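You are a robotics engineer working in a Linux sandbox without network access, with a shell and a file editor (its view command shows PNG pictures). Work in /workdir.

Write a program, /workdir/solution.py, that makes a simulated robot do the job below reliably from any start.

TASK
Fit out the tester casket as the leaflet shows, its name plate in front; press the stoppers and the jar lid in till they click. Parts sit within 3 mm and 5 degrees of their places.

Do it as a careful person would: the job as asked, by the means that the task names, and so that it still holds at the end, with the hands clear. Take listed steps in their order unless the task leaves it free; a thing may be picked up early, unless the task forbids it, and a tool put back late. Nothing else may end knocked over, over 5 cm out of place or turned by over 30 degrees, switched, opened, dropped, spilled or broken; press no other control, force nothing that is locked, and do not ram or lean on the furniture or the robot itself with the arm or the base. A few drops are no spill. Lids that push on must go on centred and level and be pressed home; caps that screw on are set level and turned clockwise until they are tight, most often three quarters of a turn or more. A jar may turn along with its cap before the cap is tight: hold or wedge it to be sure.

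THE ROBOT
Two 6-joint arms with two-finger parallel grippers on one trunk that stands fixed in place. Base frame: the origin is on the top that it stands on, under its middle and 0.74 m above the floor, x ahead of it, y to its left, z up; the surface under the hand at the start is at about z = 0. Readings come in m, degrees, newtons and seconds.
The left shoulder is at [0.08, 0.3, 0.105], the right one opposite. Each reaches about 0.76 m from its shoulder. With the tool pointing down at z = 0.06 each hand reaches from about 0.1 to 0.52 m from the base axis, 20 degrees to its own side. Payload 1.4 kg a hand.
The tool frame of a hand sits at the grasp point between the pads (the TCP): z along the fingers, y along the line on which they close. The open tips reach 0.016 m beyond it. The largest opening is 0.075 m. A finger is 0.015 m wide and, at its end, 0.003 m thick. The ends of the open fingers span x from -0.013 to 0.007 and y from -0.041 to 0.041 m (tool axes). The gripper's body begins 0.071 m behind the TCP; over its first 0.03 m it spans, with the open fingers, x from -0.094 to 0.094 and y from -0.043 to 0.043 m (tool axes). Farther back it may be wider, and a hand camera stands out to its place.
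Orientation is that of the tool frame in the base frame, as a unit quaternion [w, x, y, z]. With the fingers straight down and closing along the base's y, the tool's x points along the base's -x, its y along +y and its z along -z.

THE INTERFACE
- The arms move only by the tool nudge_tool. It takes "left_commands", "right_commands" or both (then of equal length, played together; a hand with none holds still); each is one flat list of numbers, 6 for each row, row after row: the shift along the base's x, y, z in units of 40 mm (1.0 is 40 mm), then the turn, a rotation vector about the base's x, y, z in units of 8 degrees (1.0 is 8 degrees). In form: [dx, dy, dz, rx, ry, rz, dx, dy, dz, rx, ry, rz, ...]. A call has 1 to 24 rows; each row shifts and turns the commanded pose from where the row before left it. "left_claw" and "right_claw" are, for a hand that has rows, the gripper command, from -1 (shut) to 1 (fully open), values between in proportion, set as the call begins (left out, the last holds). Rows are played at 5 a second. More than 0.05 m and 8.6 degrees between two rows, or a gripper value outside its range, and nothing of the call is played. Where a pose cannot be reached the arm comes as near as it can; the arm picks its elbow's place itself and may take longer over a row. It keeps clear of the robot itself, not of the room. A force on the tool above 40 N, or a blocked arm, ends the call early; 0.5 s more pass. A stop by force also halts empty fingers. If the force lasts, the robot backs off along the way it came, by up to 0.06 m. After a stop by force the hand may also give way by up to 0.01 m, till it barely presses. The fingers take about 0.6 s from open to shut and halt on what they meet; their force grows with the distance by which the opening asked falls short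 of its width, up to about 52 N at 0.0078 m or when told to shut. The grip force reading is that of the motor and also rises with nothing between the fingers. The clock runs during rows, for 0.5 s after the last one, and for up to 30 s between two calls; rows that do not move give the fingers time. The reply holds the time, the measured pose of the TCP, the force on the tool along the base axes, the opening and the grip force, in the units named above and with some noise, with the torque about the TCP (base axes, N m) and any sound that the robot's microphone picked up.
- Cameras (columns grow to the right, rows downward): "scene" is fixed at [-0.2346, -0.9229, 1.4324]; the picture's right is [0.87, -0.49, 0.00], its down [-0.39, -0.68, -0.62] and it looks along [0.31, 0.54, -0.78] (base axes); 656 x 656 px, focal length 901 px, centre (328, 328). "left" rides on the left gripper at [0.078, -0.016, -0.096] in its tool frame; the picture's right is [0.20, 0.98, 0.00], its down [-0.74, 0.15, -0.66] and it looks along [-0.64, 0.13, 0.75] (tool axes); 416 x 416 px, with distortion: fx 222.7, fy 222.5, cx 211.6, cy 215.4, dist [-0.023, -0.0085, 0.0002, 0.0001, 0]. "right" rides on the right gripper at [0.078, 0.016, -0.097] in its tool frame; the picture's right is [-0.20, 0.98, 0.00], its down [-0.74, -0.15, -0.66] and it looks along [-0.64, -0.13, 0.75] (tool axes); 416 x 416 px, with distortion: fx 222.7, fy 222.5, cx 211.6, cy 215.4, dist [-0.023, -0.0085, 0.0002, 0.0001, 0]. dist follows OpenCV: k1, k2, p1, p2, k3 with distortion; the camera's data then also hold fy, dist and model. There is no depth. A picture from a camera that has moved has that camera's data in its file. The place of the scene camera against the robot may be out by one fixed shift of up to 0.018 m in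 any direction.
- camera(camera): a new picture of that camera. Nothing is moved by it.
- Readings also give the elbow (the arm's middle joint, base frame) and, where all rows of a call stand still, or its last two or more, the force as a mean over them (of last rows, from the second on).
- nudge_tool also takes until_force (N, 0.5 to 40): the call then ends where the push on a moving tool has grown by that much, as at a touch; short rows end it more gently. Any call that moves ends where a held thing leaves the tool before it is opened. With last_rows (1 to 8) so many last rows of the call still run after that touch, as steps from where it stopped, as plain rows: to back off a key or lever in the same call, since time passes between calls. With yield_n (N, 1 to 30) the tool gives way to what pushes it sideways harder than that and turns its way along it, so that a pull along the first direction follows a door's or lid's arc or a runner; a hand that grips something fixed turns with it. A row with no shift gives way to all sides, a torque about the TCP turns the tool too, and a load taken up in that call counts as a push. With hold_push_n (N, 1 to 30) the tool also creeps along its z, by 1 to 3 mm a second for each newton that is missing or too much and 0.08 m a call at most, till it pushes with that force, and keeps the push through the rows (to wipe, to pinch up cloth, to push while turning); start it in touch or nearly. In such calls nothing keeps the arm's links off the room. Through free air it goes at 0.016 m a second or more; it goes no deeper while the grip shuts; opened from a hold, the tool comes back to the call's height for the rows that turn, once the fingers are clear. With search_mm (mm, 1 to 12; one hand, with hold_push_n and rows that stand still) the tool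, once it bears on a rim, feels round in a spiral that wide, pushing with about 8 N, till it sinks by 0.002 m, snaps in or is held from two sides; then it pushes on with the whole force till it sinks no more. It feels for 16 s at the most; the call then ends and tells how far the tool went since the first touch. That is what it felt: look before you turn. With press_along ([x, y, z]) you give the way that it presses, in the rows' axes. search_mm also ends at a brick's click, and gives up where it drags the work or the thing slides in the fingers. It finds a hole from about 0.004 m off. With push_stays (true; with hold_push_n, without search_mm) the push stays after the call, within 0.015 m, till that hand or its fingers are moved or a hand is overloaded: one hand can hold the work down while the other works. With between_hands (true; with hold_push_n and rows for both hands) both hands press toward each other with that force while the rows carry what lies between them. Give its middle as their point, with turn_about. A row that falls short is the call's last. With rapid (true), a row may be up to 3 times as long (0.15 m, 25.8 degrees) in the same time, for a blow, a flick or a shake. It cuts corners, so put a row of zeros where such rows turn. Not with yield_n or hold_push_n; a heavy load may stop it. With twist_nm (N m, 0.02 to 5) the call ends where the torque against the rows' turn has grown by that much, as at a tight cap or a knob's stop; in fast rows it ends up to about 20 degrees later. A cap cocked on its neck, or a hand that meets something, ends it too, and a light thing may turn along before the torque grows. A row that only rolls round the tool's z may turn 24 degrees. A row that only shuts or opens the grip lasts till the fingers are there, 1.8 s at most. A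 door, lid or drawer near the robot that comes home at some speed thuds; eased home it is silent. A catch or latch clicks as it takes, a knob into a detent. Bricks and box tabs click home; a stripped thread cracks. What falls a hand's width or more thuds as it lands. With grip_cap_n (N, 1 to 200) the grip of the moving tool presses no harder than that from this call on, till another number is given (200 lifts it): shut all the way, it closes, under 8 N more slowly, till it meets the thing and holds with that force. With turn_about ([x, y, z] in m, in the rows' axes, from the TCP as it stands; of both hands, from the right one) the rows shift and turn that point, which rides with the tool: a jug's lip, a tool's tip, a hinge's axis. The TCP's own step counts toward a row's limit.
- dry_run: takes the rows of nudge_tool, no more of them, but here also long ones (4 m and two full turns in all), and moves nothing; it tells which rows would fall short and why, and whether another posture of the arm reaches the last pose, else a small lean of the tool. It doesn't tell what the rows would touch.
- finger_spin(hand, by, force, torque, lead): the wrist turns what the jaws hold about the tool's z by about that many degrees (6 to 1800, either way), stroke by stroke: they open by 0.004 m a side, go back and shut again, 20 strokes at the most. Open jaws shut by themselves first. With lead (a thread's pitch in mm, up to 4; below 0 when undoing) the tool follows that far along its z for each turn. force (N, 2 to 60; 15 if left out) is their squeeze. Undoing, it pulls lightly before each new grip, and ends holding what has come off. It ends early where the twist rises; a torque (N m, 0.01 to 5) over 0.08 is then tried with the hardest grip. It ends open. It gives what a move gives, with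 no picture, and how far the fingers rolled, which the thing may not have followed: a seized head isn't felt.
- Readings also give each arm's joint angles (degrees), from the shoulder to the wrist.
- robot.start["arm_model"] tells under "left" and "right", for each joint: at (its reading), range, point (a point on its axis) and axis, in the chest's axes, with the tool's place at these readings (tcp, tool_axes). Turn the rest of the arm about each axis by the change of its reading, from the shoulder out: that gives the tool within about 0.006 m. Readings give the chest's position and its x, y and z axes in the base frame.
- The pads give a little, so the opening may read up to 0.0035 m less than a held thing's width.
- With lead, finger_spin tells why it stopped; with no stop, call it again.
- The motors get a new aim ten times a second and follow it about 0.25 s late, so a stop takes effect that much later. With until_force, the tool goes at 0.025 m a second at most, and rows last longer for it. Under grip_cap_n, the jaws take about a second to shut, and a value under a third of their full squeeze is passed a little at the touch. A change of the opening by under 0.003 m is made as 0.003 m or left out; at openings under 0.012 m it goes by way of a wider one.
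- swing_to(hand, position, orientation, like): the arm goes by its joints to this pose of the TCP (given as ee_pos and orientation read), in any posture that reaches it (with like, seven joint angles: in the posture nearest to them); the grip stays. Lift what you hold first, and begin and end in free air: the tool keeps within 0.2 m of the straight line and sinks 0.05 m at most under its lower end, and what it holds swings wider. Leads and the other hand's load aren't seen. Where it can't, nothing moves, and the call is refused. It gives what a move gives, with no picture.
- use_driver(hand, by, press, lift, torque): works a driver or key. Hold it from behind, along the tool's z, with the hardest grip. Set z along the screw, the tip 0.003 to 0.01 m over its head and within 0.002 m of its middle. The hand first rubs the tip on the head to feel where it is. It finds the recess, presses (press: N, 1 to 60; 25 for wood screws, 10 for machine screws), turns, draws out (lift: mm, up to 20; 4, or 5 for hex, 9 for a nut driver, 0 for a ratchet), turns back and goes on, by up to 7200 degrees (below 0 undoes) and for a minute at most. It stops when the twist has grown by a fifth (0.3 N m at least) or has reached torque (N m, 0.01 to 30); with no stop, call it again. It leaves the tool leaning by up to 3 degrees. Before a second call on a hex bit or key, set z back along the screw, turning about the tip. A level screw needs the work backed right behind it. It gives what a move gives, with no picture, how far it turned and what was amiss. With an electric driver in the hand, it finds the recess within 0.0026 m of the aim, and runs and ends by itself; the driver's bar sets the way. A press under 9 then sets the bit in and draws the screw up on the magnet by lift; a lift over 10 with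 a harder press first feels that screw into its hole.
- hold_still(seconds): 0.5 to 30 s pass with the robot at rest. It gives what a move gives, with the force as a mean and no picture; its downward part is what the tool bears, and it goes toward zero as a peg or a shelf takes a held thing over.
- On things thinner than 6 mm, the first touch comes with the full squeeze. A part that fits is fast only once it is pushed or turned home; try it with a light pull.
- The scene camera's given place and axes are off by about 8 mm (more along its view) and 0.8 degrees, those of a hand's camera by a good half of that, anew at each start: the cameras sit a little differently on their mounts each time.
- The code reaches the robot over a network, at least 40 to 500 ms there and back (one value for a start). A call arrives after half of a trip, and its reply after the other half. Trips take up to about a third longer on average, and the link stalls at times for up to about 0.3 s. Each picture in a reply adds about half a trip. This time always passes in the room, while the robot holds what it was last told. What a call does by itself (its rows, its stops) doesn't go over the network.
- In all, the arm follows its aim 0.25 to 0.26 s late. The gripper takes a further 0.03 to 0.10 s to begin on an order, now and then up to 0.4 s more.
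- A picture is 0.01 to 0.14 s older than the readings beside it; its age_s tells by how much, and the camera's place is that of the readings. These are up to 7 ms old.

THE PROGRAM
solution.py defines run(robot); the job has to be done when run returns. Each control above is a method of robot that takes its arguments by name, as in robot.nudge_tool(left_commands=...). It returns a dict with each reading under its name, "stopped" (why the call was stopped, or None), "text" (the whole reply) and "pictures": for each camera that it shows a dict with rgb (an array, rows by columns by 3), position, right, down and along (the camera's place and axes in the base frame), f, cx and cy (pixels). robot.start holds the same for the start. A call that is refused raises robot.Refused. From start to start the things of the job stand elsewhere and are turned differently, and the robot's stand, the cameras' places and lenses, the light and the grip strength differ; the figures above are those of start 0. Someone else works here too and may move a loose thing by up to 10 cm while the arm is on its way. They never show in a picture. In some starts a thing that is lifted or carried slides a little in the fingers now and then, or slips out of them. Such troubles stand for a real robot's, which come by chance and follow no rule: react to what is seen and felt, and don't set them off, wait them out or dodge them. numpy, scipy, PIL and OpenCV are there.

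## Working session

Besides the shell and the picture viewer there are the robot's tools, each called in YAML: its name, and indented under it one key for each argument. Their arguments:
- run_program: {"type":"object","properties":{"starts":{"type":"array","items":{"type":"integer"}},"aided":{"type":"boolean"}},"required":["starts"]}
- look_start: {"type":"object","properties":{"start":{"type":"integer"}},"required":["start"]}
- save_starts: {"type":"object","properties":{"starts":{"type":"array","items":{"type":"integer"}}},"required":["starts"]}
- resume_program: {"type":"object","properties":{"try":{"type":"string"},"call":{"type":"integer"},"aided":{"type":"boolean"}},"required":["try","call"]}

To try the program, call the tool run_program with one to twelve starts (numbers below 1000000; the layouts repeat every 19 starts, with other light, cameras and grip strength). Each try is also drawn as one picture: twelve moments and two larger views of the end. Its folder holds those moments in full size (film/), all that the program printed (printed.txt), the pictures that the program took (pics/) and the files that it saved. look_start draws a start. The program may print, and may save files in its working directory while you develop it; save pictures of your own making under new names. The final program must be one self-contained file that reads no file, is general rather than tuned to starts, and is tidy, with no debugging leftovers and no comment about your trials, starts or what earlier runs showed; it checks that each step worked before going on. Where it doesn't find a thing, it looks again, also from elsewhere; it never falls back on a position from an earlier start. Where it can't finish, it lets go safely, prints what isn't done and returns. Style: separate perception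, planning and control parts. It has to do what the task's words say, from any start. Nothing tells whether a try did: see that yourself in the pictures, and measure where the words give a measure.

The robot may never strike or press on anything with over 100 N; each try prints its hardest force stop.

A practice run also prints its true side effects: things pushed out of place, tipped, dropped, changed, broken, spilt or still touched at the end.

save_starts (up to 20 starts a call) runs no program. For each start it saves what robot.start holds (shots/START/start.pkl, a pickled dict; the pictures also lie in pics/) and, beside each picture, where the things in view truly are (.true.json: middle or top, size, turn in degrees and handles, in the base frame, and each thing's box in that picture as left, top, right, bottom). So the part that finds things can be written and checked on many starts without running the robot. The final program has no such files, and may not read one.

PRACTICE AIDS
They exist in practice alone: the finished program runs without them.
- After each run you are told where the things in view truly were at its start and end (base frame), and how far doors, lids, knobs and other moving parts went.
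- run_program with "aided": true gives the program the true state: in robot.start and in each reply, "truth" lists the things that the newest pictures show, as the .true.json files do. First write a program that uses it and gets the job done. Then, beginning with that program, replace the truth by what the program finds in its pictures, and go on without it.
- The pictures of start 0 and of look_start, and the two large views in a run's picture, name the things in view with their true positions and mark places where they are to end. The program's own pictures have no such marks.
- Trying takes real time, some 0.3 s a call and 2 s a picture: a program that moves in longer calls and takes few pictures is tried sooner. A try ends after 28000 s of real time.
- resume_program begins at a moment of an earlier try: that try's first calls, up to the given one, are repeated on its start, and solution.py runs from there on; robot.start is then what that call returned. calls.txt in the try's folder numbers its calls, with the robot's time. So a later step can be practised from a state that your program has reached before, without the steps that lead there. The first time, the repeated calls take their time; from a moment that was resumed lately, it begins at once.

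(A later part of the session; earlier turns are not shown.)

```bash
cd /workdir; cat src/a_base.py src/b_shapes.py
```

```text
"""Fit out the tester casket as its leaflet shows, name plate towards the robot.

The file has four parts:
  geometry    frames, the arm's kinematics and the sizes of the parts
  perception  pictures, edge models, the calibration of the arms, finding the parts
  planning    clearances, grasps, places and paths
  control     moving the arms, and the steps of the job
Lengths are in metres and angles in degrees, but for twists, which hold radians.
"""
import contextlib
import copy
import itertools
from dataclasses import dataclass, field, replace

import cv2
import numpy as np
from scipy import ndimage
from scipy.sparse.csgraph import dijkstra
from scipy.spatial.transform import Rotation

# ======================================================================================
# Geometry
# ======================================================================================

MM = 0.001
DEG = np.pi / 180
UP = np.array([0.0, 0.0, 1.0])
SIDES = {"left": 1, "right": -1}
ARM_BASES = {side: np.array([0.06, 0.3 * sign, 0.105]) for side, sign in SIDES.items()}


def note(*items):  # DEV
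    pass  # DEV


def unit(v):
    return v / (np.linalg.norm(v, axis=-1, keepdims=True) + 1e-12)


def wrap(angle, period=360.0):
    return (angle + period / 2) % period - period / 2


def heading(v):
    return np.arctan2(v[..., 1], v[..., 0]) / DEG


def shift(*offset):
    """The frame of a pure shift, from three numbers or from an array of vectors."""
    offset = np.asarray(offset[0] if len(offset) == 1 else offset, float)
    frame = np.zeros(offset.shape[:-1] + (4, 4)) + np.eye(4)
    frame[..., :3, 3] = offset
    return frame


def at(x, y, z):
    """The frame of a shift in mm."""
    return shift(x * MM, y * MM, z * MM)


def upwards(height):
    return shift(0, 0, height)


def turn(axis, angle):
    """The frame of a turn about 'x', 'y' or 'z'; the angle may be an array."""
    angle = np.asarray(angle, float) * DEG
    i, j = {"x": (1, 2), "y": (2, 0), "z": (0, 1)}[axis]
    frame = np.zeros(angle.shape + (4, 4)) + np.eye(4)
    frame[..., i, i] = frame[..., j, j] = np.cos(angle)
    frame[..., j, i] = np.sin(angle)
    frame[..., i, j] = -np.sin(angle)
    return frame


def on_table(x, y, yaw=0.0, z=0.0):
    return shift(x, y, z) @ turn("z", yaw)


def invert(frame):
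    result = np.zeros_like(frame) + np.eye(4)
    result[..., :3, :3] = np.swapaxes(frame[..., :3, :3], -1, -2)
    result[..., :3, 3] = -np.einsum("...ji,...j->...i", frame[..., :3, :3], frame[..., :3, 3])
    return result


def apply(frame, points):
    """Points (n by 3, or one) carried by a frame, or by each of an array of frames."""
    points = np.asarray(points, float)
    if points.ndim == 1:
        return frame[..., :3, :3] @ points + frame[..., :3, 3]
    return points @ np.swapaxes(frame[..., :3, :3], -1, -2) + frame[..., None, :3, 3]


def from_twist(twist):
    twist = np.asarray(twist, float)
    frame = shift(twist[..., :3])
    frame[..., :3, :3] = Rotation.from_rotvec(twist[..., 3:]).as_matrix()
    return frame


def to_twist(frame):
    return np.concatenate([frame[..., :3, 3], Rotation.from_matrix(frame[..., :3, :3]).as_rotvec()], -1)


def about(point, motion):
    """The motion with its turn centred on the point."""
    return shift(point) @ motion @ shift(-np.asarray(point))


def between(start, end, count):
    """Frames along the straight way from start (left out) to end."""
    step = to_twist(invert(start) @ end)
    return start @ from_twist(np.linspace(0, 1, count + 1)[1:, None] * step)


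def tilt_of(frame):
    return np.arccos(np.clip(frame[..., 2, 2], -1, 1)) / DEG


def spread(x, y, z, rx, ry, rz):
    """The covariance of a twist from its standard deviations in mm and degrees."""
    return np.diag(np.array([x * MM, y * MM, z * MM, rx * DEG, ry * DEG, rz * DEG]) ** 2)


def carried(covariance, frame):
    """The covariance of a twist about this frame, for a twist about the frame that it is given in."""
    adjoint = np.kron(np.eye(2), frame[:3, :3])
    adjoint[:3, 3:] = np.cross(frame[:3, 3], frame[:3, :3].T).T
    return adjoint @ covariance @ adjoint.T


FINGERS_DOWN = turn("y", 180)


class Linkage:
    """Kinematics of one arm. Joints: swing, shoulder, elbow, pitch, side, roll."""

    FOOT, UPPER, FORE, WRIST = 0.02, 0.264, np.hypot(0.245, 0.06), 0.074
    CRANK = np.arctan2(0.06, 0.245) / DEG
    HAND = np.array([0.044, 0.0, 0.1663])
    LOW = np.array([-148.0, -88.0, 2.0, -88.0, -88.0, -118.0])
    HIGH = np.array([148.0, 118.0, 175.0, 88.0, 88.0, 118.0])

    def __init__(self, base):
        self.base = np.asarray(base, float)

    def links(self, q):
        """The frames of the shoulder, the elbow, the wrist and the hand's root."""
        swing, shoulder, elbow, pitch, side, roll = np.moveaxis(np.asarray(q, float), -1, 0)
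        upper = shift(self.base) @ turn("z", swing) @ shift(self.FOOT, 0, 0) @ turn("y", shoulder)
        fore = upper @ shift(0, 0, self.UPPER) @ turn("y", elbow - self.CRANK)
        wrist = fore @ shift(0, 0, self.FORE) @ turn("y", pitch + self.CRANK - 180)
        hand = wrist @ shift(0, 0, -self.WRIST) @ turn("x", side) @ turn("z", roll) @ FINGERS_DOWN
        return upper, fore, wrist, hand

    def forward(self, q):
        return self.links(q)[3] @ shift(self.HAND)

    def inverse(self, tool):
        """Joint angles for tool poses; a pose out of reach gives an elbow beyond its range."""
        root = apply(tool, -self.HAND) - self.base
        swing = heading(root)
        rest = turn("z", -swing) @ tool @ FINGERS_DOWN
        pitch = np.arctan2(rest[..., 0, 2], rest[..., 2, 2])
        side = -np.arcsin(np.clip(rest[..., 1, 2], -1, 1))
        roll = np.arctan2(rest[..., 1, 0], rest[..., 1, 1])
        out = np.hypot(root[..., 0], root[..., 1]) - self.FOOT + self.WRIST * np.sin(pitch)
        up = root[..., 2] + self.WRIST * np.cos(pitch)
        cosine = (out**2 + up**2 - self.UPPER**2 - self.FORE**2) / (2 * self.UPPER * self.FORE)
        bend = np.arccos(np.clip(cosine, -1, 1))
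        lean = np.arctan2(out, up) - np.arctan2(self.FORE * np.sin(bend), self.UPPER + self.FORE * np.cos(bend))
        elbow = bend / DEG + self.CRANK
        wrist = 180 + (pitch - lean) / DEG - elbow
        return np.stack([swing, lean / DEG, np.where(cosine < 1, elbow, -90), wrist, side / DEG, roll / DEG], -1)

    def margin(self, q):
        """Degrees left to the nearest joint end; a nearly straight elbow counts as one."""
        ends = np.minimum(q - self.LOW, self.HIGH - q).min(-1)
        return np.minimum(ends, q[..., 2] - self.CRANK - 12)

    def torques(self, q, force, point):
        """Joint torques from a force on the hand at a point (both in the base frame)."""
        upper, fore, wrist, hand = self.links(q)
        axes = np.stack([upper[..., :3, 1] * 0 + UP, upper[..., :3, 1], fore[..., :3, 1], wrist[..., :3, 1],
                         wrist[..., :3, 0], -hand[..., :3, 2]], -2)
        pivots = np.stack([upper[..., :3, 3] * 0 + self.base] + [f[..., :3, 3] for f in (upper, fore, wrist, hand, hand)], -2)
        return (axes * np.cross(np.asarray(point)[..., None, :] - pivots, force)).sum(-1)

    def weight_torques(self, q):
        upper, fore, wrist, hand = self.links(q)
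        torques = self.torques(q, -9.8 * UP, apply(hand, [0.015, 0, 0.04]))
        torques[..., :2] += self.torques(q, -13 * UP, fore[..., :3, 3])[..., :2]
        torques[..., :3] += self.torques(q, -9.8 * UP, wrist[..., :3, 3])[..., :3]
        return torques
# ======================================================================================
# Geometry: the shapes of the parts and of the hand (sizes in mm)
# ======================================================================================


def stroke(*corners, step=2.5):
    """Edge points (place and direction) along the lines from corner to corner."""
    points = []
    for start, end in zip(np.array(corners[:-1], float), np.array(corners[1:], float)):
        length = np.linalg.norm(end - start)
        trim = min(0.3, 2.0 / length)
        shares = np.linspace(trim, 1 - trim, max(1, int(length / step)))[:, None]
        points.append(np.c_[(start + shares * (end - start)) * MM, np.tile(unit(end - start), (len(shares), 1))])
    return np.vstack(points)


def rectangle(half_x, half_y, z):
    return [(sx * half_x, sy * half_y, z) for sx, sy in ((1, 1), (-1, 1), (-1, -1), (1, -1), (1, 1))]


def box_edges(half_x, half_y, height, step=2.5):
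    foot, top = rectangle(half_x, half_y, 0), rectangle(half_x, half_y, height)
    return np.vstack([stroke(*corners, step=step) for corners in [foot, top, *zip(foot[:4], top)]])


def block(half_x, half_y, bottom, top, x=0.0, y=0.0, rounding=0.0):
    return np.array([x, y, (bottom + top) / 2, half_x, half_y, (top - bottom) / 2, rounding]) * MM


def drum(radius, bottom, top):
    return block(radius, radius, bottom, top, rounding=radius)


def passages(blocks, eye, rays, margin):
    """At what multiples of itself each ray from the eye enters and leaves each of the blocks."""
    slopes = 1 / (rays + 1e-9)[:, None]
    middle, half = (blocks[:, :3] - eye) * slopes, np.abs((blocks[:, 3:6] + margin) * slopes)
    return (middle - half).max(-1), (middle + half).min(-1)


def crossed(blocks, eye, points, margin):
    """Whether the sight lines from the eye to the points pass through any of the blocks."""
    enter, leave = passages(blocks, eye, points - eye, margin)
    return ((enter < leave) & (enter < 1) & (leave > 0)).any(1)


class Shape:
    """A solid that stands on z = 0: blocks that cover it, and the edges that a picture shows of it.

    A turned part has a profile of (radius, z), from the bottom up and over the top inwards;
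    creases are the corners of the profile that show as rings even where they are no outline.
    With a bevel, the lines are the edges of the first block, rounded by that radius, and show only as outlines.
    """

    def __init__(self, blocks, lines=np.zeros((0, 6)), profile=(), creases=(), bevel=0.0):
        self.blocks, self.lines, self.bevel = np.array(blocks), lines, bevel * MM
        self.profile, self.creases = np.array(profile, float).reshape(-1, 2) * MM, creases
        signs = np.array(list(itertools.product((-1, 1), repeat=3)))
        self.corners = (self.blocks[:, None, :3] + self.blocks[:, None, 3:6] * signs).reshape(-1, 3)
        self.middle = (self.corners.min(0) + self.corners.max(0)) / 2
        self.radius = np.linalg.norm(self.corners - self.middle, axis=1).max()
        grid = np.array(list(itertools.product(np.linspace(-1, 1, 5), (-1, 0, 1), (-1, 1))))
        skin = (self.blocks[:, None, :3] + self.blocks[:, None, 3:6] * grid).reshape(-1, 3)
        self.skin = skin[self.distance(skin) < 1.5 * MM]

    def distance(self, points):
        """How far points (in the shape's frame) are outside it."""
        beyond = np.abs(points[..., None, :] - self.blocks[:, :3]) - self.blocks[:, 3:6]
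        x, y, z = beyond[..., 0] + self.blocks[:, 6], beyond[..., 1] + self.blocks[:, 6], beyond[..., 2]
        flat = np.hypot(np.maximum(x, 0), np.maximum(y, 0)) + np.minimum(np.maximum(x, y), 0) - self.blocks[:, 6]
        return (np.hypot(np.maximum(flat, 0), np.maximum(z, 0)) + np.minimum(np.maximum(flat, z), 0)).min(-1)

    def edges(self, eye):
        """The edge points that can be seen from the eye (in the shape's frame)."""
        edges = np.vstack([self._bevelled(eye) if self.bevel else self.lines, *self._outline(eye)])
        square = self.blocks[self.blocks[:, 6] < self.blocks[:, 3] / 2]
        hidden = crossed(square, eye, edges[:, :3], -0.9 * MM)
        if len(self.profile):
            steps = np.array([1.5, 3, 5, 8, 12, 17, 24, 34])[:, None, None] * MM
            probes = edges[:, :3] + steps * unit(eye - edges[:, :3])
            outer = self.profile[:self.profile[:, 1].argmax() + 1]
            radii = np.interp(probes[..., 2], outer[:, 1], outer[:, 0], left=0, right=0)
            hidden |= (np.hypot(probes[..., 0], probes[..., 1]) < radii - 0.25 * MM).any(0)
        return edges[~hidden]

    def _bevelled(self, eye):
        points, along = self.lines[:, :3], self.lines[:, 3:]
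        outward = np.sign(points - self.blocks[0, :3]) * (np.abs(along) < 0.5)
        across = unit(np.cross(along, points - eye))
        share = (across * outward).sum(1, keepdims=True)
        return np.c_[points + self.bevel * (across * np.sign(share) - outward), along][np.abs(share[:, 0]) > 0.95]

    def _outline(self, eye):
        away, towards = np.hypot(eye[0], eye[1]) + 1e-9, np.arctan2(eye[1], eye[0])

        def facing(index, angles):
            (r0, z0), (r1, z1) = self.profile[index:index + 2]
            return (z1 - z0) * (away * np.cos(angles - towards) - r0) - (r1 - r0) * (eye[2] - z0) > 0

        for index, ((r0, z0), (r1, z1)) in enumerate(zip(self.profile[:-1], self.profile[1:])):
            cosine = (r0 + (r1 - r0) * (eye[2] - z0) / (z1 - z0)) / away if z1 > z0 else 2
            for angle in towards + np.arccos(cosine) * np.array([1, -1]) if abs(cosine) < 1 else ():
                outward = np.array([np.cos(angle), np.sin(angle), 0])
                yield stroke((r0 * outward + z0 * UP) / MM, (r1 * outward + z1 * UP) / MM, step=1.5)
            if index:
                angles = np.linspace(0, 2 * np.pi, int(r0 / (0.25 * MM)), endpoint=False)
                below, above = facing(index - 1, angles), facing(index, angles)
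                angles = angles[below | above if index in self.creases else below != above]
                cos, sin = np.cos(angles), np.sin(angles)
                yield np.c_[r0 * cos, r0 * sin, z0 + 0 * cos, -sin, cos, 0 * cos]


def panel(half_length, slots=()):
    """A divider, with slots in its top edge."""
    stops = [-half_length] + [slot + side * 2.35 for slot in slots for side in (-1, 1)] + [half_length]
    lines = [stroke((-half_length, y, 0), (half_length, y, 0), step=4) for y in (-2, 2)]
    lines += [stroke((x, y, 0), (x, y, 30), step=6) for x in (-half_length, half_length) for y in (-2, 2)]
    lines += [stroke((x0, y, 30), (x1, y, 30)) for x0, x1 in zip(stops[::2], stops[1::2]) for y in (-2, 2)]
    lines += [stroke((x, -2.6, 30), (x, 2.6, 30), step=1) for x in stops]
    return Shape([block(half_length, 2, 0, 30)], np.vstack(lines))


FLOOR, RIM = 10.5 * MM, 41 * MM
CASKET = Shape([block(93, 51, 0, 11)] + [block(93, 5.5, 0, 41, y=y) for y in (-45.5, 45.5)]
               + [block(5.5, 51, 0, 41, x=x) for x in (-87.5, 87.5)],
               np.vstack([box_edges(93, 51, 41, step=3.5), stroke(*rectangle(82, 40, 41), step=3.5)]))
LONG_DIVIDER, SHORT_DIVIDER = panel(85.5, (-42, 0, 42)), panel(43.5)
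DECANTER = Shape([block(17.5, 17.5, 0, 45, rounding=2), drum(11.5, 45, 49), drum(9.5, 49, 63)],
                 box_edges(16.8, 16.8, 44.5, step=2),
                 [(11.7, 46), (9, 49), (9, 60), (9.6, 61), (9.6, 63), (5.8, 63), (5.5, 58)], creases=(5,), bevel=1.5)
JAR = Shape([drum(17.5, 0, 56)], profile=[(0, 0), (17.7, 0), (17.7, 55), (15.8, 55), (15.8, 45)], creases=(3,))
FUNNEL = Shape([drum(17.5, 0, 8), drum(14, 8, 16), drum(9, 16, 26), drum(4, 26, 56)],
               profile=[(0, 0), (17.7, 0), (17.7, 3), (4, 27.5), (2.7, 55.7), (0, 55.7)], creases=(4,))
LID = Shape([drum(17.5, 0, 13), drum(6, 13, 27)],
            profile=[(0, 8), (17.6, 8), (17.6, 9), (6, 13), (6, 24.2), (4, 26.2), (0, 26.7)])
STOPPER = Shape([drum(5.5, 0, 11.5), drum(9, 11.5, 26), drum(7, 26, 32), drum(3, 32, 38.5)],
                profile=[(0, 0), (3.9, 0), (5.3, 2), (5.3, 11.4), (8.4, 11.4), (8.4, 25), (6.5, 29.5), (2.3, 34.5),
                         (0.5, 38.5)], creases=(3,))

DIVIDER_RACK = Shape([block(104, 60, 0, 18)], box_edges(104, 60, 18, step=5))
STOPPER_RACK = Shape([block(126, 19, 0, 20)], box_edges(126, 19, 20, step=5))
LEAFLET = Shape([block(80 - 0.29 * low, 215, low, high, x=80 + 0.29 * low)
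                 for low, high in itertools.pairwise((0, 20, 50, 90, 140, 200, 270))],
                stroke((60, 212, 104), (0, 212, 0), (0, -212, 0), (60, -212, 104), step=5))
ARM_FOOT = Shape([block(38, 102, 0, 6), drum(42, 0, 130)])
POLE = Shape([drum(56, 0, 60), drum(30, 60, 200)])

# Room that a hand has to keep out of: round the robot's own parts, and where things may be that are not found yet.
ROUND_FOOT = Shape([block(52, 116, 0, 42, rounding=20), drum(50, 0, 150)])
ROUND_POLE = Shape([drum(58, 0, 60), drum(52, 60, 400)])
ROUND_PARKED_ARM = Shape([drum(70, 0, 480), block(150, 90, 110, 480, x=130)])
OVER_TABLE = Shape([block(450, 700, 0, 66, x=300)])
BEFORE_LEAFLET = Shape([block(200, 420, 0, 400, x=650)])
BACK_WALL = Shape([block(50, 800, 0, 800, x=750)])

# Cuts through a finger: z, the x of its heel, and the y of its inner and outer face less half the opening.
FINGER_CUTS = np.array([(15.5, -3.5, -0.15, 2.4), (-14, -29.8, 0.6, 7.6), (-29, -46, 1.4, 13.9), (-42, -68, 2.2, 19.4),
                        (-51, -98, 2.8, 24.5), (-68, -98, 3.5, 25)])
FINGER_FRONT = 6.4
FINGER_CORNERS = np.array([[(x, y, z) for x in (heel, FINGER_FRONT) for y in (inner, outer)]
                           for z, heel, inner, outer in FINGER_CUTS])
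FINGER_EDGES = np.vstack([stroke(*FINGER_CORNERS[:2, 0], step=2), stroke(*FINGER_CORNERS[:4, 3], step=2)])
FINGER_SKIN = np.vstack([FINGER_CORNERS[0] * MM] + [
    stroke(*(share * FINGER_CORNERS[:, face] + (1 - share) * FINGER_CORNERS[:, face + 2]), step=step)[:, :3]
    for face in (0, 1) for share, step in ((0, 7), (0.35, 12), (0.7, 12), (1, 7))])
HAND_BODY = Shape([block(54, 62, -100, -66, x=-44)])
HAND_BALLS = np.array([(x, y, -84, 19) for x in (-80, -44, -8) for y in (-40, 0, 40)]
                      + [(-44, 0, -115, 32), (-44, 0, -145, 32), (-44, 0, -175, 40), (10, 0, -120, 12),
                         (35, 0, -116, 16), (60, 0, -112, 20)]) * MM


def both_fingers(points, opening):
    """Points (or edge points) of one finger, laid out for both in the tool's frame."""
    points = points + np.eye(points.shape[-1])[1] * opening / 2
    return np.concatenate([points, points * np.tile([1, -1, 1], points.shape[-1] // 3)])
```

```bash
cd /workdir; cat src/c_vision.py src/d_calib.py src/e_bench.py
```

```text
# ======================================================================================
# Perception: pictures and edge fitting
# ======================================================================================


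class View:
    """One picture with its lens and the camera's pose as far as it is known."""

    DIRECTIONS = 12

    def __init__(self, picture):
        self.rgb = np.asarray(picture["rgb"])
        self.focal = np.array([picture["f"], picture.get("fy", picture["f"])], float)
        self.centre = np.array([picture["cx"], picture["cy"]]) - 0.5
        self.distortion = np.array(picture.get("dist", np.zeros(5)), float)
        self.pose = shift(picture["position"])
        axes = np.c_[picture["right"], picture["down"], picture["along"]]
        self.pose[:3, :3] = Rotation.from_matrix(axes).as_matrix()
        self.smooth = cv2.GaussianBlur(self.rgb.astype(np.float32), (0, 0), 0.55)
        self.dim = 0.15 * float(np.median(self.smooth)) + 5
        self.clear = np.zeros(self.rgb.shape[:2], bool)
        self.clear[3:-3, 3:-3] = True
        self.posture = self.table_colour = self._distances = None

    @property
    def eye(self):
        return self.pose[:3, 3]

    def project(self, points):
        local = (points - self.eye) @ self.pose[:3, :3]
        depth = np.maximum(local[..., 2], 1e-3)
        x, y = local[..., 0] / depth, local[..., 1] / depth
        k1, k2, p1, p2 = self.distortion[:4]
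        r2 = np.minimum(x * x + y * y, 2.5)
        gain = 1 + r2 * (k1 + k2 * r2)
        flat = np.stack([x * gain + 2 * p1 * x * y + p2 * (r2 + 2 * x * x),
                         y * gain + 2 * p2 * x * y + p1 * (r2 + 2 * y * y)], -1)
        return flat * self.focal + self.centre

    def rays(self, pixels):
        lens = np.array([[self.focal[0], 0, self.centre[0]], [0, self.focal[1], self.centre[1]], [0, 0, 1]])
        flat = cv2.undistortPoints(np.array(pixels, float).reshape(-1, 1, 2), lens, self.distortion)[:, 0]
        return np.c_[flat, np.ones(len(flat))] @ self.pose[:3, :3].T

    def at_height(self, pixels, z):
        rays = self.rays(pixels)
        return self.eye + rays * (z - self.eye[2]) / np.minimum(rays[:, 2:], -1e-3)

    def lookup(self, image, pixels):
        """The image's values at the nearest pixels."""
        index = np.clip(np.rint(pixels), 0, len(self.clear) - 1).astype(int)
        return image[index[..., 1], index[..., 0]]

    def colours(self, pixels):
        grid = pixels.astype(np.float32).reshape(len(pixels), -1, 2)
        values = cv2.remap(self.smooth, grid, None, cv2.INTER_CUBIC, borderMode=cv2.BORDER_REPLICATE)
        return np.maximum(values, 0).reshape(pixels.shape[:-1] + (3,))

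    def outline(self, points, margin):
        """The pixels that a convex body covers."""
        mask = np.zeros(self.clear.shape, np.uint8)
        points = points[unit(points - self.eye) @ self.pose[:3, 2] > 0.1]
        if len(points):
            hull = cv2.convexHull(np.rint(self.project(points)).astype(np.int32))
            cv2.polylines(cv2.fillPoly(mask, [hull], 1), [hull], True, 1, 2 * margin + 1)
        return mask > 0

    def cover_hand(self, tool, opening):
        for piece in both_fingers(np.concatenate([FINGER_CORNERS[:-1], FINGER_CORNERS[1:]], 1) * MM, opening):
            self.clear &= ~self.outline(apply(tool, piece), 2)
        self.clear &= ~self.outline(apply(tool, HAND_BODY.corners), 4)
        self.clear[345:] = False

    def edge_distances(self):
        """For each direction, the distance of every pixel from an edge that runs that way."""
        if self._distances is None:
            image = cv2.GaussianBlur(np.log(self.smooth + self.dim), (0, 0), 0.6)
            gx, gy = cv2.Sobel(image, cv2.CV_32F, 1, 0) / 8, cv2.Sobel(image, cv2.CV_32F, 0, 1) / 8
            even, odd = (gx * gx - gy * gy).mean(2), 2 * (gx * gy).mean(2)
            angle, strength = np.arctan2(odd, even) / 2, np.sqrt(np.hypot(even, odd))
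            rows, columns = np.indices(angle.shape, np.float32)
            ridge = strength > 0.03
            for sign in (1, -1):
                ridge &= strength >= cv2.remap(strength, columns + sign * np.cos(angle),
                                               rows + sign * np.sin(angle), cv2.INTER_LINEAR)
            layers = [ridge & (np.cos(2 * (angle - k * np.pi / self.DIRECTIONS)) > 0.8) for k in range(self.DIRECTIONS)]
            self._distances = np.stack([cv2.distanceTransform((~layer).astype(np.uint8), cv2.DIST_L2, 3)
                                        for layer in layers])
        return self._distances


@dataclass
class Fit:
    """A model laid on a picture."""

    pose: np.ndarray
    information: np.ndarray  # what the picture alone tells about a twist of the pose
    support: float  # the share of the visible edge points that lie on an edge
    count: int  # how many edge points were visible
    surprise: float  # how far the pose is from the expected one, in standard deviations
    tint: float = 1.0  # how well the colours inside the edges are the thing's

    @property
    def merit(self):
        """Near 1 for a thing that is plainly there, under 0.5 for one that is not."""
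        return self.support * min(1.0, self.count / 22) * min(1.0, self.tint / 0.35)


def edge_pixels(view, edges, poses):
    """Where edge points fall in the picture, and the edges' normals there."""
    pixels = view.project(apply(poses, edges[:, :3]))
    along = unit(view.project(apply(poses, edges[:, :3] + 2e-4 * edges[:, 3:6])) - pixels)
    return pixels, along[..., ::-1] * [-1, 1]


def rough_scores(view, edges, poses, blur):
    """How well each of many poses puts the edges on like-directed edges of the picture."""
    pixels, normals = edge_pixels(view, edges, poses)
    layer = np.rint(heading(normals) / 180 * view.DIRECTIONS).astype(int) % view.DIRECTIONS
    index = np.clip(np.rint(pixels), 0, len(view.clear) - 1).astype(int)
    near = np.exp(-0.5 * (view.edge_distances()[layer, index[..., 1], index[..., 0]] / blur) ** 2)
    return np.where(view.clear[index[..., 1], index[..., 0]], near, 0.35).mean(-1)


def seek_edges(view, pixels, normals, reach):
    """Offsets along the normals to the likeliest edge, and its contrast."""
    steps = np.arange(-reach - 1, reach + 1.01, 0.5)
    line = pixels[:, None] + steps[:, None] * normals[:, None]
    sideways = (normals[:, ::-1] * [1, -1])[:, None]
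    profile = view.colours(np.stack([line - sideways, line, line + sideways], 2)).mean(2)
    change = profile[:, 2:] - profile[:, :-2]
    slope = np.linalg.norm(change, axis=-1)
    contrast = np.linalg.norm(change / (profile[:, 1:-1] + view.dim), axis=-1)[:, 1:-1]
    before, middle, after = slope[:, :-2], slope[:, 1:-1], slope[:, 2:]
    contrast = contrast * ((middle >= before) & (middle > after))
    offsets = steps[2:-2] + 0.25 * (before - after) / np.minimum(before - 2 * middle + after, -1e-6)
    best = np.arange(len(pixels)), (np.sqrt(contrast) * np.exp(-0.5 * (steps[2:-2] / reach) ** 2)).argmax(1)
    return np.clip(offsets[best], -reach - 1, reach + 1), contrast[best]


def refine(view, model, expected, covariance, start=None, reaches=(3, 2, 1.5, 1.5)):
    """Pull a model onto the picture's edges. model(pose) gives its visible edge points."""
    twist = np.zeros(6) if start is None else start.copy()
    stiffness = np.linalg.inv(covariance)
    nudges = np.vstack([np.zeros(6), 1e-5 * np.eye(6)])
    for reach in reaches:
        pose = expected @ from_twist(twist)
        edges = model(pose)
        edges = edges[view.lookup(view.clear, view.project(apply(pose, edges[:, :3])))]
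        if len(edges) < 8:
            return Fit(expected, np.zeros((6, 6)), 0.0, len(edges), 0.0)
        pixels, normals = edge_pixels(view, edges, pose)
        offsets, contrast = seek_edges(view, pixels, normals, reach)
        found = pixels + offsets[:, None] * normals
        trust = np.clip(contrast / 0.08 - 0.4, 0, 1) * min(1.0, 60 / len(edges)) / (reach / 3) ** 2
        for _ in range(3):
            trial = view.project(apply(expected @ from_twist(twist + nudges), edges[:, :3]))
            misses = ((trial - found) * normals).sum(-1)
            slopes = (misses[1:] - misses[0]).T / 1e-5
            weights = trust / (1 + (misses[0] * 2.5 / reach) ** 2) ** 2
            information = slopes.T @ (slopes * weights[:, None])
            twist -= np.linalg.solve(information + stiffness, slopes.T @ (weights * misses[0]) + stiffness @ twist)
    support = np.mean((np.abs(misses[0]) < 0.8) & (contrast > 0.05))
    return Fit(expected @ from_twist(twist), information, support, len(edges), np.sqrt(twist @ stiffness @ twist))


def locate(view, model, expected, covariance, tint=None, samples=2400, keep=4):
    """Search all round the expected pose, then refine the best few guesses. tint(poses) rates their colours."""
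    edges = model(expected)
    if len(edges) < 8:
        return Fit(expected, np.zeros((6, 6)), 0.0, 0, 0.0)
    edges = edges[np.linspace(0, len(edges) - 1, min(80, len(edges))).astype(int)]
    random, root = np.random.default_rng(0), np.linalg.cholesky(covariance)
    guesses = np.zeros((1, 6))
    for scatter, blur, share in ((1.2, 2.2, 1.0), (0.3, 1.5, 0.5), (0.1, 1.2, 0.25)):
        guesses = np.repeat(guesses, int(samples * share) // len(guesses), 0)
        guesses = guesses + scatter * random.normal(size=guesses.shape)
        poses = expected @ from_twist(guesses @ root.T)
        scores = rough_scores(view, edges, poses, blur) + (0.4 * tint(poses) if tint else 0)
        guesses = guesses[np.argsort(0.003 * (guesses**2).sum(1) - scores)[:30]]
    fits = [refine(view, model, expected, covariance, start) for start in [*(guesses[:keep] @ root.T), None]]
    for fit in fits if tint else ():
        fit.tint = tint(fit.pose)
    return max(fits, key=lambda fit: fit.support * min(1.0, fit.count / 30) + 0.4 * fit.tint - 0.004 * fit.surprise**2)
# ======================================================================================
# Perception: where the hands and cameras truly are
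# ======================================================================================


@dataclass
class Posture:
    """An arm as its motors tell it: the angles, on which side of its play each joint is, and a load's torques."""

    side: str
    angles: np.ndarray
    play: np.ndarray = 0
    torques: np.ndarray = 0


class Calibration:
    """Least squares over the errors of both arms and the places of landmarks on the table.

    An arm has 30 numbers: for each joint an offset, a sag under load and a play (degrees), a
    twist for its camera's mount, and a twist of the whole arm about the tool's place at rest,
    where the readings are nearly right. A landmark has three: x, y and yaw.
    """

    USUAL = np.r_[np.zeros(6), 0, 0.04, 0.06, 0.5, 1.0, 0.5, -0.16, -0.03, -0.01, -0.01, -0.04, -0.05,
                  np.zeros(10), -1.0 * DEG, 0]
    DOUBT = np.r_[0.8, 0.7, 0.8, 3.5, 1.5, 3.5, 1e-3, 0.04, 0.06, 0.3, 0.6, 1.0, 0.05, 0.03, 0.03, 0.03, 0.04, 0.06,
                  [4 * MM] * 3, [0.45 * DEG] * 3, [2 * MM] * 3, 0.3 * DEG, 0.5 * DEG, 0.2 * DEG]
    JITTER = np.array([0.06, 0.05, 0.05, 0.08, 0.08, 0.1])
    BLOCKS = {"left": np.arange(30), "right": np.arange(30, 60)}

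    def __init__(self, linkages, mounts, rests):
        self.linkages, self.mounts, self.rests = linkages, mounts, rests
        self.prior, self.doubt = np.tile(self.USUAL, 2), np.tile(self.DOUBT, 2)
        self.values, self.covariance = self.prior.copy(), np.diag(self.doubt**2)
        self.sightings = []

    def _errors(self, posture, numbers):
        """True joint angles less the read ones."""
        load = self.linkages[posture.side].weight_torques(posture.angles) + posture.torques
        return numbers[..., :6] + numbers[..., 6:12] * load + numbers[..., 12:18] * posture.play

    def _footing(self, side, numbers):
        linkage, rest = self.linkages[side], self.rests[side]
        bent = linkage.forward(rest + self._errors(Posture(side, rest), numbers))
        return shift(linkage.forward(rest)[:3, 3]) @ from_twist(numbers[..., 24:30]) @ shift(-bent[..., :3, 3])

    def tool(self, posture, numbers=None):
        """The true pose of the tool."""
        numbers = self.values[self.BLOCKS[posture.side]] if numbers is None else numbers
        bent = self.linkages[posture.side].forward(posture.angles + self._errors(posture, numbers))
        return self._footing(posture.side, numbers) @ bent

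    def angles(self, side, tool, play=0, torques=0):
        """The joint readings at which the tool truly has this pose."""
        numbers = self.values[self.BLOCKS[side]]
        true = self.linkages[side].inverse(invert(self._footing(side, numbers)) @ tool)
        return true - self._errors(Posture(side, true - numbers[:6], play, torques), numbers)

    def mount(self, side, numbers=None):
        numbers = self.values[self.BLOCKS[side]] if numbers is None else numbers
        return self.mounts[side] @ from_twist(numbers[..., 18:24])

    def camera(self, posture):
        return self.tool(posture) @ self.mount(posture.side)

    def add_landmark(self, pose):
        """A new landmark near the pose; gives the indices of its numbers."""
        first = len(self.values)
        place, doubt = [pose[0, 3], pose[1, 3], heading(pose[:3, 0])], np.array([0.03, 0.03, 10.0])
        self.prior, self.doubt = np.r_[self.prior, place], np.r_[self.doubt, doubt]
        self.values = np.r_[self.values, place]
        self.covariance = np.pad(self.covariance, (0, 3))
        self.covariance[first:, first:] = np.diag(doubt**2)
        return np.arange(first, first + 3)

    def place(self, landmark):
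        return on_table(*self.values[landmark])

    def _predict(self, posture, landmark):
        """A landmark (or, with None, the tool) as seen from the hand's camera, with its slopes."""
        indices = self.BLOCKS[posture.side] if landmark is None else np.r_[self.BLOCKS[posture.side], landmark]
        numbers = self.values[indices] + np.vstack([np.zeros(len(indices)), 1e-5 * np.eye(len(indices))])
        seen = invert(self.mount(posture.side, numbers))
        if landmark is not None:
            places = shift(np.c_[numbers[:, 30:32], np.zeros(len(numbers))]) @ turn("z", numbers[:, 32])
            seen = seen @ invert(self.tool(posture, numbers)) @ places
        slopes = to_twist(invert(seen[0]) @ seen[1:]).T / 1e-5
        noise = (slopes[:, :6] * self.JITTER**2) @ slopes[:, :6].T + spread(0.15, 0.15, 0.15, 0.03, 0.03, 0.03)
        return seen[0], indices, slopes, noise

    def uncertainty(self, posture, landmark):
        """The covariance of a landmark's twist against the hand's camera."""
        _, indices, slopes, noise = self._predict(posture, landmark)
        return slopes @ self.covariance[np.ix_(indices, indices)] @ slopes.T + noise

    def _terms(self, posture, landmark, seen, information, tolerance=np.inf):
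        predicted, indices, slopes, noise = self._predict(posture, landmark)
        weight = information @ np.linalg.inv(np.eye(6) + noise @ information)
        miss = to_twist(invert(predicted) @ seen)
        note("chi", posture.side, miss @ weight @ miss) if tolerance < 30 and miss @ weight @ miss > 15 else 0  # DEV
        weight = weight / (1 + (miss @ weight @ miss / tolerance) ** 2)
        wanted = slopes @ (self.values - self.prior)[indices] + miss
        return indices, slopes.T @ weight @ slopes, slopes.T @ weight @ wanted

    def observe(self, posture, landmark, seen, information):
        """Take in one sighting, given in the camera's frame."""
        sighting = (posture, landmark, seen, information)
        self.sightings.append((sighting, self._terms(*sighting)))
        self._solve()

    def polish(self):
        """Go over all sightings again with what is known by now; those that fit badly lose their weight."""
        for tolerance in (np.inf, 200, 80, 40, 30, 25):
            self.sightings = [(sighting, self._terms(*sighting, tolerance)) for sighting, _ in self.sightings]
            self._solve()

    def _solve(self):
        information, pull = np.diag(self.doubt**-2.0), np.zeros(len(self.values))
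        for _, (indices, matrix, vector) in self.sightings:
            information[np.ix_(indices, indices)] += matrix
            pull[indices] += vector
        scale = np.outer(self.doubt, self.doubt)
        self.covariance = np.linalg.inv(information * scale) * scale
        self.values = self.prior + self.covariance @ pull
# ======================================================================================
# Perception: measuring a thing whose place is roughly known
# ======================================================================================


def lying(radius, height):
    return at(0, 0, radius) @ turn("y", -90) @ at(0, 0, -height / 2)


UPRIGHT = np.eye(4)
IN_DIVIDER_RACK, IN_STOPPER_RACK = at(0, 0, 7), at(0, 0, 9)
LYING_STOPPER, LYING_DECANTER = lying(9, 36), lying(17.5, 50)
LYING_FUNNEL = at(0, 0, 11.5) @ turn("y", -105) @ at(0, 0, -24)

# Ranges of hue, saturation and value, in a picture that is balanced on the table's colour.
TABLE_COLOUR = np.array([1.08, 1.05, 0.87])
PAINTS = {
    "red": ((-14, 11), (0.5, 2), (0.35, 9)), "green": ((100, 175), (0.2, 2), (0.2, 9)),
    "blue": ((200, 246), (0.25, 2), (0.2, 9)), "purple": ((250, 305), (0.18, 2), (0.2, 9)),
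    "yellow": ((37, 62), (0.58, 2), (0.45, 9)), "white": ((-180, 400), (-1, 0.125), (0.62, 9)),
    "gold": ((35, 64), (0.5, 2), (0.4, 9)), "copper": ((14, 33), (0.48, 2), (0.35, 9)),
    "dark": ((-180, 400), (-1, 2), (-1, 0.47)), "rosewood": ((-25, 21), (0.25, 0.75), (0.1, 1.3)),
    "wood": ((22, 42), (0.33, 0.7), (0.25, 9)), "pale": ((33, 46), (0.3, 0.58), (0.6, 9)),
}
COLOURS = ("red", "green", "blue", "purple", "yellow", "white")


def rings(*circles):
    """Points round circles that are given as (radius, z) in mm."""
    return np.array([(radius * np.cos(angle), radius * np.sin(angle), z)
                     for radius, z in circles for angle in np.arange(45, 405, 45) * DEG]).reshape(-1, 3) * MM


def lattice(xs, ys, zs):
    return np.array(list(itertools.product(xs, ys, zs)), float) * MM


# Points just inside a part that show its paint (None is the colour in its name).
MARKS = {
    LONG_DIVIDER: [("pale", lattice(range(-78, 79, 12), [0], [29.5]))],
    SHORT_DIVIDER: [("pale", lattice(range(-39, 40, 6), [0], [29.5]))],
    DECANTER: [(None, np.vstack([lattice((-14, 0, 14), (-14, 0, 14), (4, 23, 42)), rings((7, 53), (7.5, 61))]))],
    JAR: [("dark", rings((5, 54), (11, 54)))],
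    FUNNEL: [("copper", np.vstack([rings((15, 2), (9, 13), (3, 25)), lattice([0], [0], range(30, 55, 3))]))],
    LID: [("white", rings((15, 8.5), (9, 10), (3.5, 22)))],
    STOPPER: [("gold", rings((6.5, 13.5), (6.5, 23), (2.5, 31))), ("white", rings((2.5, 3)))],
}


def flattened(frame):
    return on_table(frame[0, 3], frame[1, 3], heading(frame[:3, 0]))


@dataclass(eq=False)
class Thing:
    """Something on the table. Its stance is its pose against its spot on the table's plane."""

    name: str
    shape: Shape
    pose: np.ndarray = None  # None while it has not been found
    stance: np.ndarray = field(default_factory=lambda: UPRIGHT)
    place: np.ndarray = None  # its pose against the casket, once it is in there
    fallen: bool = False  # whether it came to rest by itself, so that its stance is known but roughly

    @property
    def spot(self):
        return flattened(self.pose @ invert(self.stance))

    @property
    def middle(self):
        return apply(self.pose, self.shape.middle)


def in_front(view, thing, others):
    """Those of the others that may stand between the camera and the thing."""
    way, result = thing.middle - view.eye, []
    for other in others:
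        share = np.clip((other.middle - view.eye) @ way / (way @ way), 0, 1)
        miss = np.linalg.norm(other.middle - view.eye - share * way)
        if other is not thing and miss < other.shape.radius + thing.shape.radius:
            result.append(other)
    return result


def unhidden(view, points, others):
    """Which of the points lie in the clear part of the picture, with none of the others before them."""
    seen = view.lookup(view.clear, view.project(points))
    for other in others:
        local = invert(other.pose)
        seen[seen] = ~crossed(other.shape.blocks, apply(local, view.eye), apply(local, points[seen]), -0.5 * MM)
    return seen


def model_of(view, thing, others):
    """A function from the thing's pose to its edge points that can be seen in the view."""
    others = in_front(view, thing, others)

    def model(pose):
        edges = thing.shape.edges(apply(invert(pose), view.eye))
        return edges[unhidden(view, apply(pose, edges[:, :3]), others)]

    return model


def painted(view, paint):
    """How well each pixel has the paint; what the light has burnt out counts as white."""
    balanced = (view.smooth / view.table_colour * TABLE_COLOUR).astype(np.float32)
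    balanced[view.smooth.min(2) > 232] = 2.0
    hue, saturation, value = cv2.split(cv2.cvtColor(balanced, cv2.COLOR_RGB2HSV))
    match = np.ones_like(hue)
    for level, (low, high), soft in zip((wrap(hue - 145) + 145, saturation, value), PAINTS[paint], (4, 0.05, 0.1)):
        match *= np.clip(0.5 + np.minimum(level - low, high - level) / soft, 0, 1)
    return match


def marks_of(thing):
    return [(paint or thing.name.split()[0], points) for paint, points in MARKS.get(thing.shape, ())]


def tint_of(view, thing, others):
    """A function from poses near the thing's own to the share of its visible marks that show their paint."""
    marks = [(painted(view, paint), points[unhidden(view, apply(thing.pose, points), in_front(view, thing, others))])
             for paint, points in marks_of(thing)]

    def tint(poses):
        total = sum(view.lookup(paint, view.project(apply(poses, points))).sum(-1) for paint, points in marks)
        return (total + 0.5) / (sum(len(points) for _, points in marks) + 1)

    return tint


def measure(view, thing, others, slack=3.0, twist=3.0):
    """Fit a thing at rest that may be some mm (slack) and degrees (twist) from where it is believed.

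    A decanter's round neck fits however it is turned, so with 5 degrees of doubt or more all its turns are tried.
    """
    lean = 1.5 if thing.fallen else 0.3
    doubt = carried(spread(slack, slack, 0.8, lean, lean, twist), invert(thing.stance))
    yaws = (0, 22.5, 45, -22.5) if thing.shape is DECANTER and thing.stance is UPRIGHT and twist >= 5 else (0,)
    model, tint = model_of(view, thing, others), tint_of(view, thing, others)
    fits = [locate(view, model, thing.spot @ turn("z", yaw) @ thing.stance, doubt, tint) for yaw in yaws]
    return max(fits, key=lambda fit: fit.merit + 0.04 * (fit is fits[0]))


def measure_held(view, thing, others, pinch, swing):
    """Fit a thing that is pinched at that frame of its own and may have swung by some degrees; a round neck also swivels."""
    doubt = carried(spread(1.5, 0.5, 0.7, 0.4, swing, 0.7), pinch) + spread(0, 0, 0, 0, 0, 3 * (thing.shape is DECANTER))
    return locate(view, model_of(view, thing, others), thing.pose, doubt, tint_of(view, thing, others))
```

```bash
cd /workdir; cat src/n_rig.py
```

```text
# ======================================================================================
# Control: both arms, and looking about
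# ======================================================================================


@dataclass
class Hold:
    """A thing in the hand. A grip is the tool's pose in the thing's frame."""

    move: Move
    closed_on: np.ndarray  # the grip as the fingers closed
    grip: np.ndarray  # the grip as last seen
    bumped: bool = False  # whether the thing has run into something, which may swing it between the pads

    @property
    def thing(self):
        return self.move.thing


class Rig:
    """The two arms and what is known. One arm works at a time; the other waits at its side."""

    PARKING = {side: shift(0.2, 0.46 * sign, 0.14) @ turn("z", 50 * sign) @ FINGERS_DOWN for side, sign in SIDES.items()}

    def __init__(self, robot):
        reply = robot.hold_still(seconds=0.5)
        tools = {side: read_tool(reply, side) for side in SIDES}
        linkages = {side: Linkage(base) for side, base in ARM_BASES.items()}
        mounts = {side: invert(tools[side]) @ View(robot.camera(camera=side)["pictures"][side]).pose for side in SIDES}
        self.calibration = Calibration(linkages, mounts, {side: linkages[side].inverse(tools[side]) for side in SIDES})
        self.arms = {side: Arm(robot, side, self.calibration, reply) for side in SIDES}
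        self.arm, self.hold = self.arms["left"], None
        self.bench = Bench()
        self.planner = Planner(self.calibration, self.bench)

    @property
    def reach(self):
        return self.planner.reaches[self.arm.side]

    @property
    def load(self):
        return Load.of(self.hold.thing, self.hold.grip) if self.hold else NO_LOAD

    @property
    def held_pose(self):
        return self.arm.tool @ invert(self.hold.grip)

    def obstacles(self, wary=False):
        return self.planner.obstacles(self.arm.side, self.hold and self.hold.thing, wary)

    def travel(self, angles):
        """Go to a posture by a clear way; while a thing is missing, high over the table if that can be done."""
        try:
            way = self.reach.route(self.arm.angles, angles, self.arm.opening, self.obstacles(bool(self.bench.missing)), self.load)
        except Stuck:
            way = self.reach.route(self.arm.angles, angles, self.arm.opening, self.obstacles(), self.load)
        self.arm.swing(way, pace=0.6 if self.hold else 1.0)

    def hover(self, tool):
        """Travel to a pose from which fine moves are to start."""
        self.travel(self.reach.angles(tool))
        self.arm.pin()

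    def can_pass(self, tools, opening, leaving_out):
        things = self.planner.obstacles(self.arm.side, leaving_out)
        return np.isfinite(self.reach.risk(np.array([tools]), opening, things, least=-MM)[0])

    def park(self):
        self.travel(self.reach.angles(self.PARKING[self.arm.side]))

    def use(self, side):
        if side != self.arm.side:
            self.park()
            self.arm = self.arms[side]

    def look(self):
        view = self.arm.look()
        if self.hold:
            self.hold.thing.pose = self.held_pose
        return view


class Lookout:
    """Moves the cameras to find and measure things, and calibrates the arms on the casket."""

    SURVEY = np.array([(0.3, 0.05), (0.5, 0.08), (0.35, 0.3), (0.55, 0.3), (0.45, 0.5), (0.2, 0.5), (0.22, 0.2), (0.1, 0.08)])
    AROUND = np.array([(0, 0), (0.07, 0.07), (-0.07, 0.07), (-0.07, -0.07), (0.07, -0.07)])
    NEAR, FAR = (0.18, 0.21), (0.28, 0.34)

    def __init__(self, rig):
        self.rig, self.bench, self.calibration = rig, rig.bench, rig.calibration
        self.landmark, self.random = None, np.random.default_rng(0)

    def look_at(self, spot, distances, unlike=(), scatter=0.0):
        """A view of a spot on the table: steep, or from a posture unlike the given ones. None if there is none."""
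        rig, target = self.rig, np.r_[spot, 0.025]
        opening = rig.arm.opening if rig.hold else Arm.WIDEST
        angles, eyes = rig.reach.vantages(target, distances, opening, rig.obstacles(wary=True), rig.load)
        costs = (np.arccos(unit(eyes - target)[:, 2]) / DEG - 100 * np.linalg.norm(eyes - target, axis=1)
                 + 0.05 * np.abs(angles - rig.arm.angles).max(1) + scatter * self.random.normal(size=len(eyes)))
        if len(unlike):
            costs = -np.linalg.norm((angles[:, None] - unlike) * [1, 1, 1, 1, 1.5, 0.6], axis=-1).min(1)
        for index in np.argsort(costs)[:3]:
            with contextlib.suppress(Stuck):
                rig.travel(angles[index])
                if not rig.hold:
                    rig.arm.grip(opening)
                view = rig.look()
                if view.table_colour is None:
                    view.table_colour = table_colour([view])
                return view
        return None

    def survey(self, scatter=0.0):
        """Views of the working arm's half of the table."""
        spots = self.SURVEY * [1, SIDES[self.rig.arm.side]] + 0.003 * scatter * self.random.normal(size=self.SURVEY.shape)
        views = self._look_round(spots, self.FAR, scatter)
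        self.rig.arm.table_colour = table_colour(views)
        return views

    def both_sides(self):
        """Work with each arm in turn, the one that is out first."""
        for side in sorted(SIDES, key=lambda side: side != self.rig.arm.side):
            self.rig.use(side)
            yield side

    def refresh(self, views):
        """Bring earlier views up to what is now known of the arms and the light."""
        for view in views:
            view.pose, view.table_colour = self.calibration.camera(view.posture), self.rig.arms[view.posture.side].table_colour
        return views

    def _sight_fingers(self, view):
        bare, edges = copy.copy(view), both_fingers(FINGER_EDGES, self.rig.arm.opening)
        bare.clear = np.ones_like(view.clear)
        fit = locate(bare, lambda _: edges, self.rig.arm.tool, self.calibration.uncertainty(view.posture, None))
        fit = refine(bare, lambda _: edges, fit.pose, spread(3, 3, 3, 2, 2, 2))
        note("fingers", fit.support)  # DEV
        if fit.support > 0.7:
            self.calibration.observe(view.posture, None, invert(view.pose) @ fit.pose, fit.information)
            view.pose = self.calibration.camera(view.posture)

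    def _sight_casket(self, view, others):
        expected, doubt = self.calibration.place(self.landmark), self.calibration.uncertainty(view.posture, self.landmark)
        fit = free_fit(view, model_of(view, Thing("", CASKET, expected), others), expected, doubt)
        miss = to_twist(invert(expected) @ fit.pose)
        surprise = np.sqrt(miss @ fit.information @ np.linalg.solve(np.eye(6) + doubt @ fit.information, miss))
        note("sight", view.posture.side, fit.support, fit.count, surprise, miss[:3] / MM)  # DEV
        if fit.support < 0.65 or fit.count < 80 or surprise > 7:
            return False
        self.calibration.observe(view.posture, self.landmark, invert(view.pose) @ fit.pose, fit.information)
        return True

    def _take_bearing(self, view, before):
        """Calibrate on the casket in the view. Where it is not as before, it becomes a new landmark."""
        others = self.bench.besides(self.bench.casket) + self.bench.stands
        if self.landmark is None or not self._sight_casket(view, others):
            pose = spot_casket(view, others)
            if pose is None:
                return False
            self.landmark = self.calibration.add_landmark(pose)
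            if not self._sight_casket(view, others):
                return False
        pose = self.calibration.place(self.landmark)
        self.bench.move_casket(pose if before is None or pose[:3, 0] @ before[:3, 0] > 0 else pose @ turn("z", 180))
        return True

    def find_casket(self):
        """Look for the casket with the working arm, first round where it was."""
        before = self.bench.casket.pose
        spots = np.vstack([([0.38, 0] if before is None else before[:2, 3]) + self.AROUND,
                           self.SURVEY * [1, SIDES[self.rig.arm.side]]])
        self.bench.move_casket(None)
        for spot in spots:
            view = self.look_at(spot, self.FAR)
            if view and self._take_bearing(view, before):
                return
        self.bench.move_casket(before)
        raise Trouble("the casket was not found")

    def calibrate(self, count=6):
        """Look at the casket from postures that are as unlike as may be; gives the views of it where it now is."""
        self.find_casket()
        views, postures = [], []
        while len(views) < count and len(postures) < 3 * count:
            view, landmark = self.look_at(self.bench.casket.pose[:2, 3], self.NEAR, np.array(postures)), self.landmark
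            if view is None:
                break
            if len(postures) % 3 == 0:
                self._sight_fingers(view)
            postures.append(view.posture.angles)
            if self._take_bearing(view, self.bench.casket.pose):
                views.append(view)
            else:
                self.find_casket()
            if self.landmark is not landmark:
                views.clear()
        self.calibration.polish()
        return views

    def face_plate(self, views):
        """Turn the casket's frame so that the name plate is on its -y side, looking further if the views leave doubt."""
        casket, postures = self.bench.casket, []
        for _ in range(8):
            evidence = plate_evidence(self.refresh(views), casket, self.bench.known)
            if abs(evidence) > 0.5:
                return self.bench.move_casket(casket.pose @ turn("z", 180 * (evidence < 0)))
            views = views + list(filter(None, [self.look_at(casket.pose[:2, 3], self.FAR, np.array(postures))]))
            postures.append(self.rig.arm.angles)
        raise Trouble("the name plate was not seen")

    def get_bearings(self):
        """Calibrate both arms, and find all things."""
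        views, close = [], {}
        for _ in self.both_sides():
            seen = self.calibrate()
            close.setdefault(self.landmark[0], []).extend(seen)
            views += self.survey()
        self.bench.find(self.refresh(views))
        self.face_plate(close[self.landmark[0]])
        self.search(self.bench.missing, fallen=False)

    def _look_round(self, spots, distances, scatter=0.0):
        return list(filter(None, [self.look_at(spot, distances, scatter=scatter) for spot in spots]))

    def _find_fallen(self, thing, views, middle, reach):
        """Look in the views for a part that may lie anyhow, and go closer to make sure of it."""
        others = self.bench.known + self.bench.stands
        for score, guess in fallen_guesses(views, thing, others, middle, reach)[:2]:
            if score < 0.3:
                break
            self.rig.use(self.rig.arm.side if self.rig.hold or abs(guess.middle[1]) < 0.08 else "left" if guess.middle[1] > 0 else "right")
            close = self._look_round(guess.middle[:2] + 0.3 * self.AROUND, self.NEAR, scatter=12)
            for score, guess in fallen_guesses(close, thing, others, guess.middle[:2], 0.03)[:1]:
                if score > 0.5:
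                    thing.pose, thing.stance, thing.fallen = guess.pose, invert(shift(guess.middle * [1, 1, 0])) @ guess.pose, True
                    return

    def search(self, things, fallen=True):
        """Look all over the table for those of the things that are missing, from other places each time."""
        for _ in range(2):
            if any(thing.pose is None for thing in things):
                views = [view for _ in self.both_sides() for view in self.survey(scatter=10)]
                self.bench.find(views)
                for thing in [thing for thing in things if thing.pose is None and fallen][:2]:
                    self._find_fallen(thing, views, np.array([0.3, 0]), 0.6)

    def find_again(self, thing):
        """Find a thing that is not where it was."""
        note("LOST", thing.name, thing.pose[:3, 3])  # DEV
        if thing is self.bench.casket:
            return self.find_casket()
        spot, thing.pose, thing.place = thing.middle[:2], None, None
        views = self._look_round(spot + self.AROUND, self.FAR)
        self.bench.find(views, toppled=True)
        if thing.pose is None:
            self._find_fallen(thing, views, spot, 0.2)
        self.search([thing])
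        note("FOUND", thing.name, thing.pose is not None and thing.middle, thing.pose is not None and thing.pose[:3, 2], thing.fallen)  # DEV

    def _fit(self, view, thing, slack, twist):
        fit = measure(view, thing, self.bench.known + self.bench.stands, slack, twist)
        note("measure", thing.name, fit.support, fit.tint, fit.count, (fit.pose - thing.pose)[:3, 3] / MM, to_twist(invert(thing.pose) @ fit.pose)[3:] / DEG)  # DEV
        if fit.merit > 0.5 and thing is self.bench.casket:
            self.bench.move_casket(fit.pose)
        elif fit.merit > 0.5:
            thing.pose, thing.place = fit.pose, None if thing.place is None else invert(self.bench.casket.pose) @ fit.pose
        return fit

    def measure(self, view, thing, slack, twist):
        """Correct the thing's pose from the view, if it shows there."""
        return self._fit(view, thing, slack, twist).merit > 0.5

    def unseen(self, parts):
        """Those of the parts that are not in the casket as believed; it looks from other sides while there is doubt."""
        evidence, view, postures = dict.fromkeys(parts, 0.0), self.rig.look(), []
        while view:
            if self.measure(view, self.bench.casket, 2, 1):
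                for part in parts:
                    fit = self._fit(view, part, 1.2, 2)
                    evidence[part] += min(1, fit.count / 40) * (fit.support * fit.tint - (0.3 if part.shape is STOPPER else 0.42))
            elif len(postures) == 1:
                self.find_casket()
            parts = [part for part in parts if evidence[part] < 0.18]
            if not parts or len(postures) == 3:
                break
            view = self.look_at(parts[0].middle[:2], self.NEAR, np.array(postures))
            postures.append(self.rig.arm.angles)
        return [part for part in parts if evidence[part] < 0]

    def measure_grip(self, view):
        """Correct the grip from the view."""
        hold, tool = self.rig.hold, self.rig.arm.tool
        thing, pinch = hold.thing, hold.move.grasp.pinch
        thing.pose = tool @ invert(hold.closed_on)
        fit = measure_held(view, thing, self.bench.known, pinch, 6 if hold.bumped else 0.4)
        note("grip", thing.name, fit.support, fit.tint, fit.count, to_twist(invert(pinch) @ invert(fit.pose) @ thing.pose @ pinch) / np.repeat([MM, DEG], 3))  # DEV
        thing.pose, hold.grip = fit.pose, invert(fit.pose) @ tool
```

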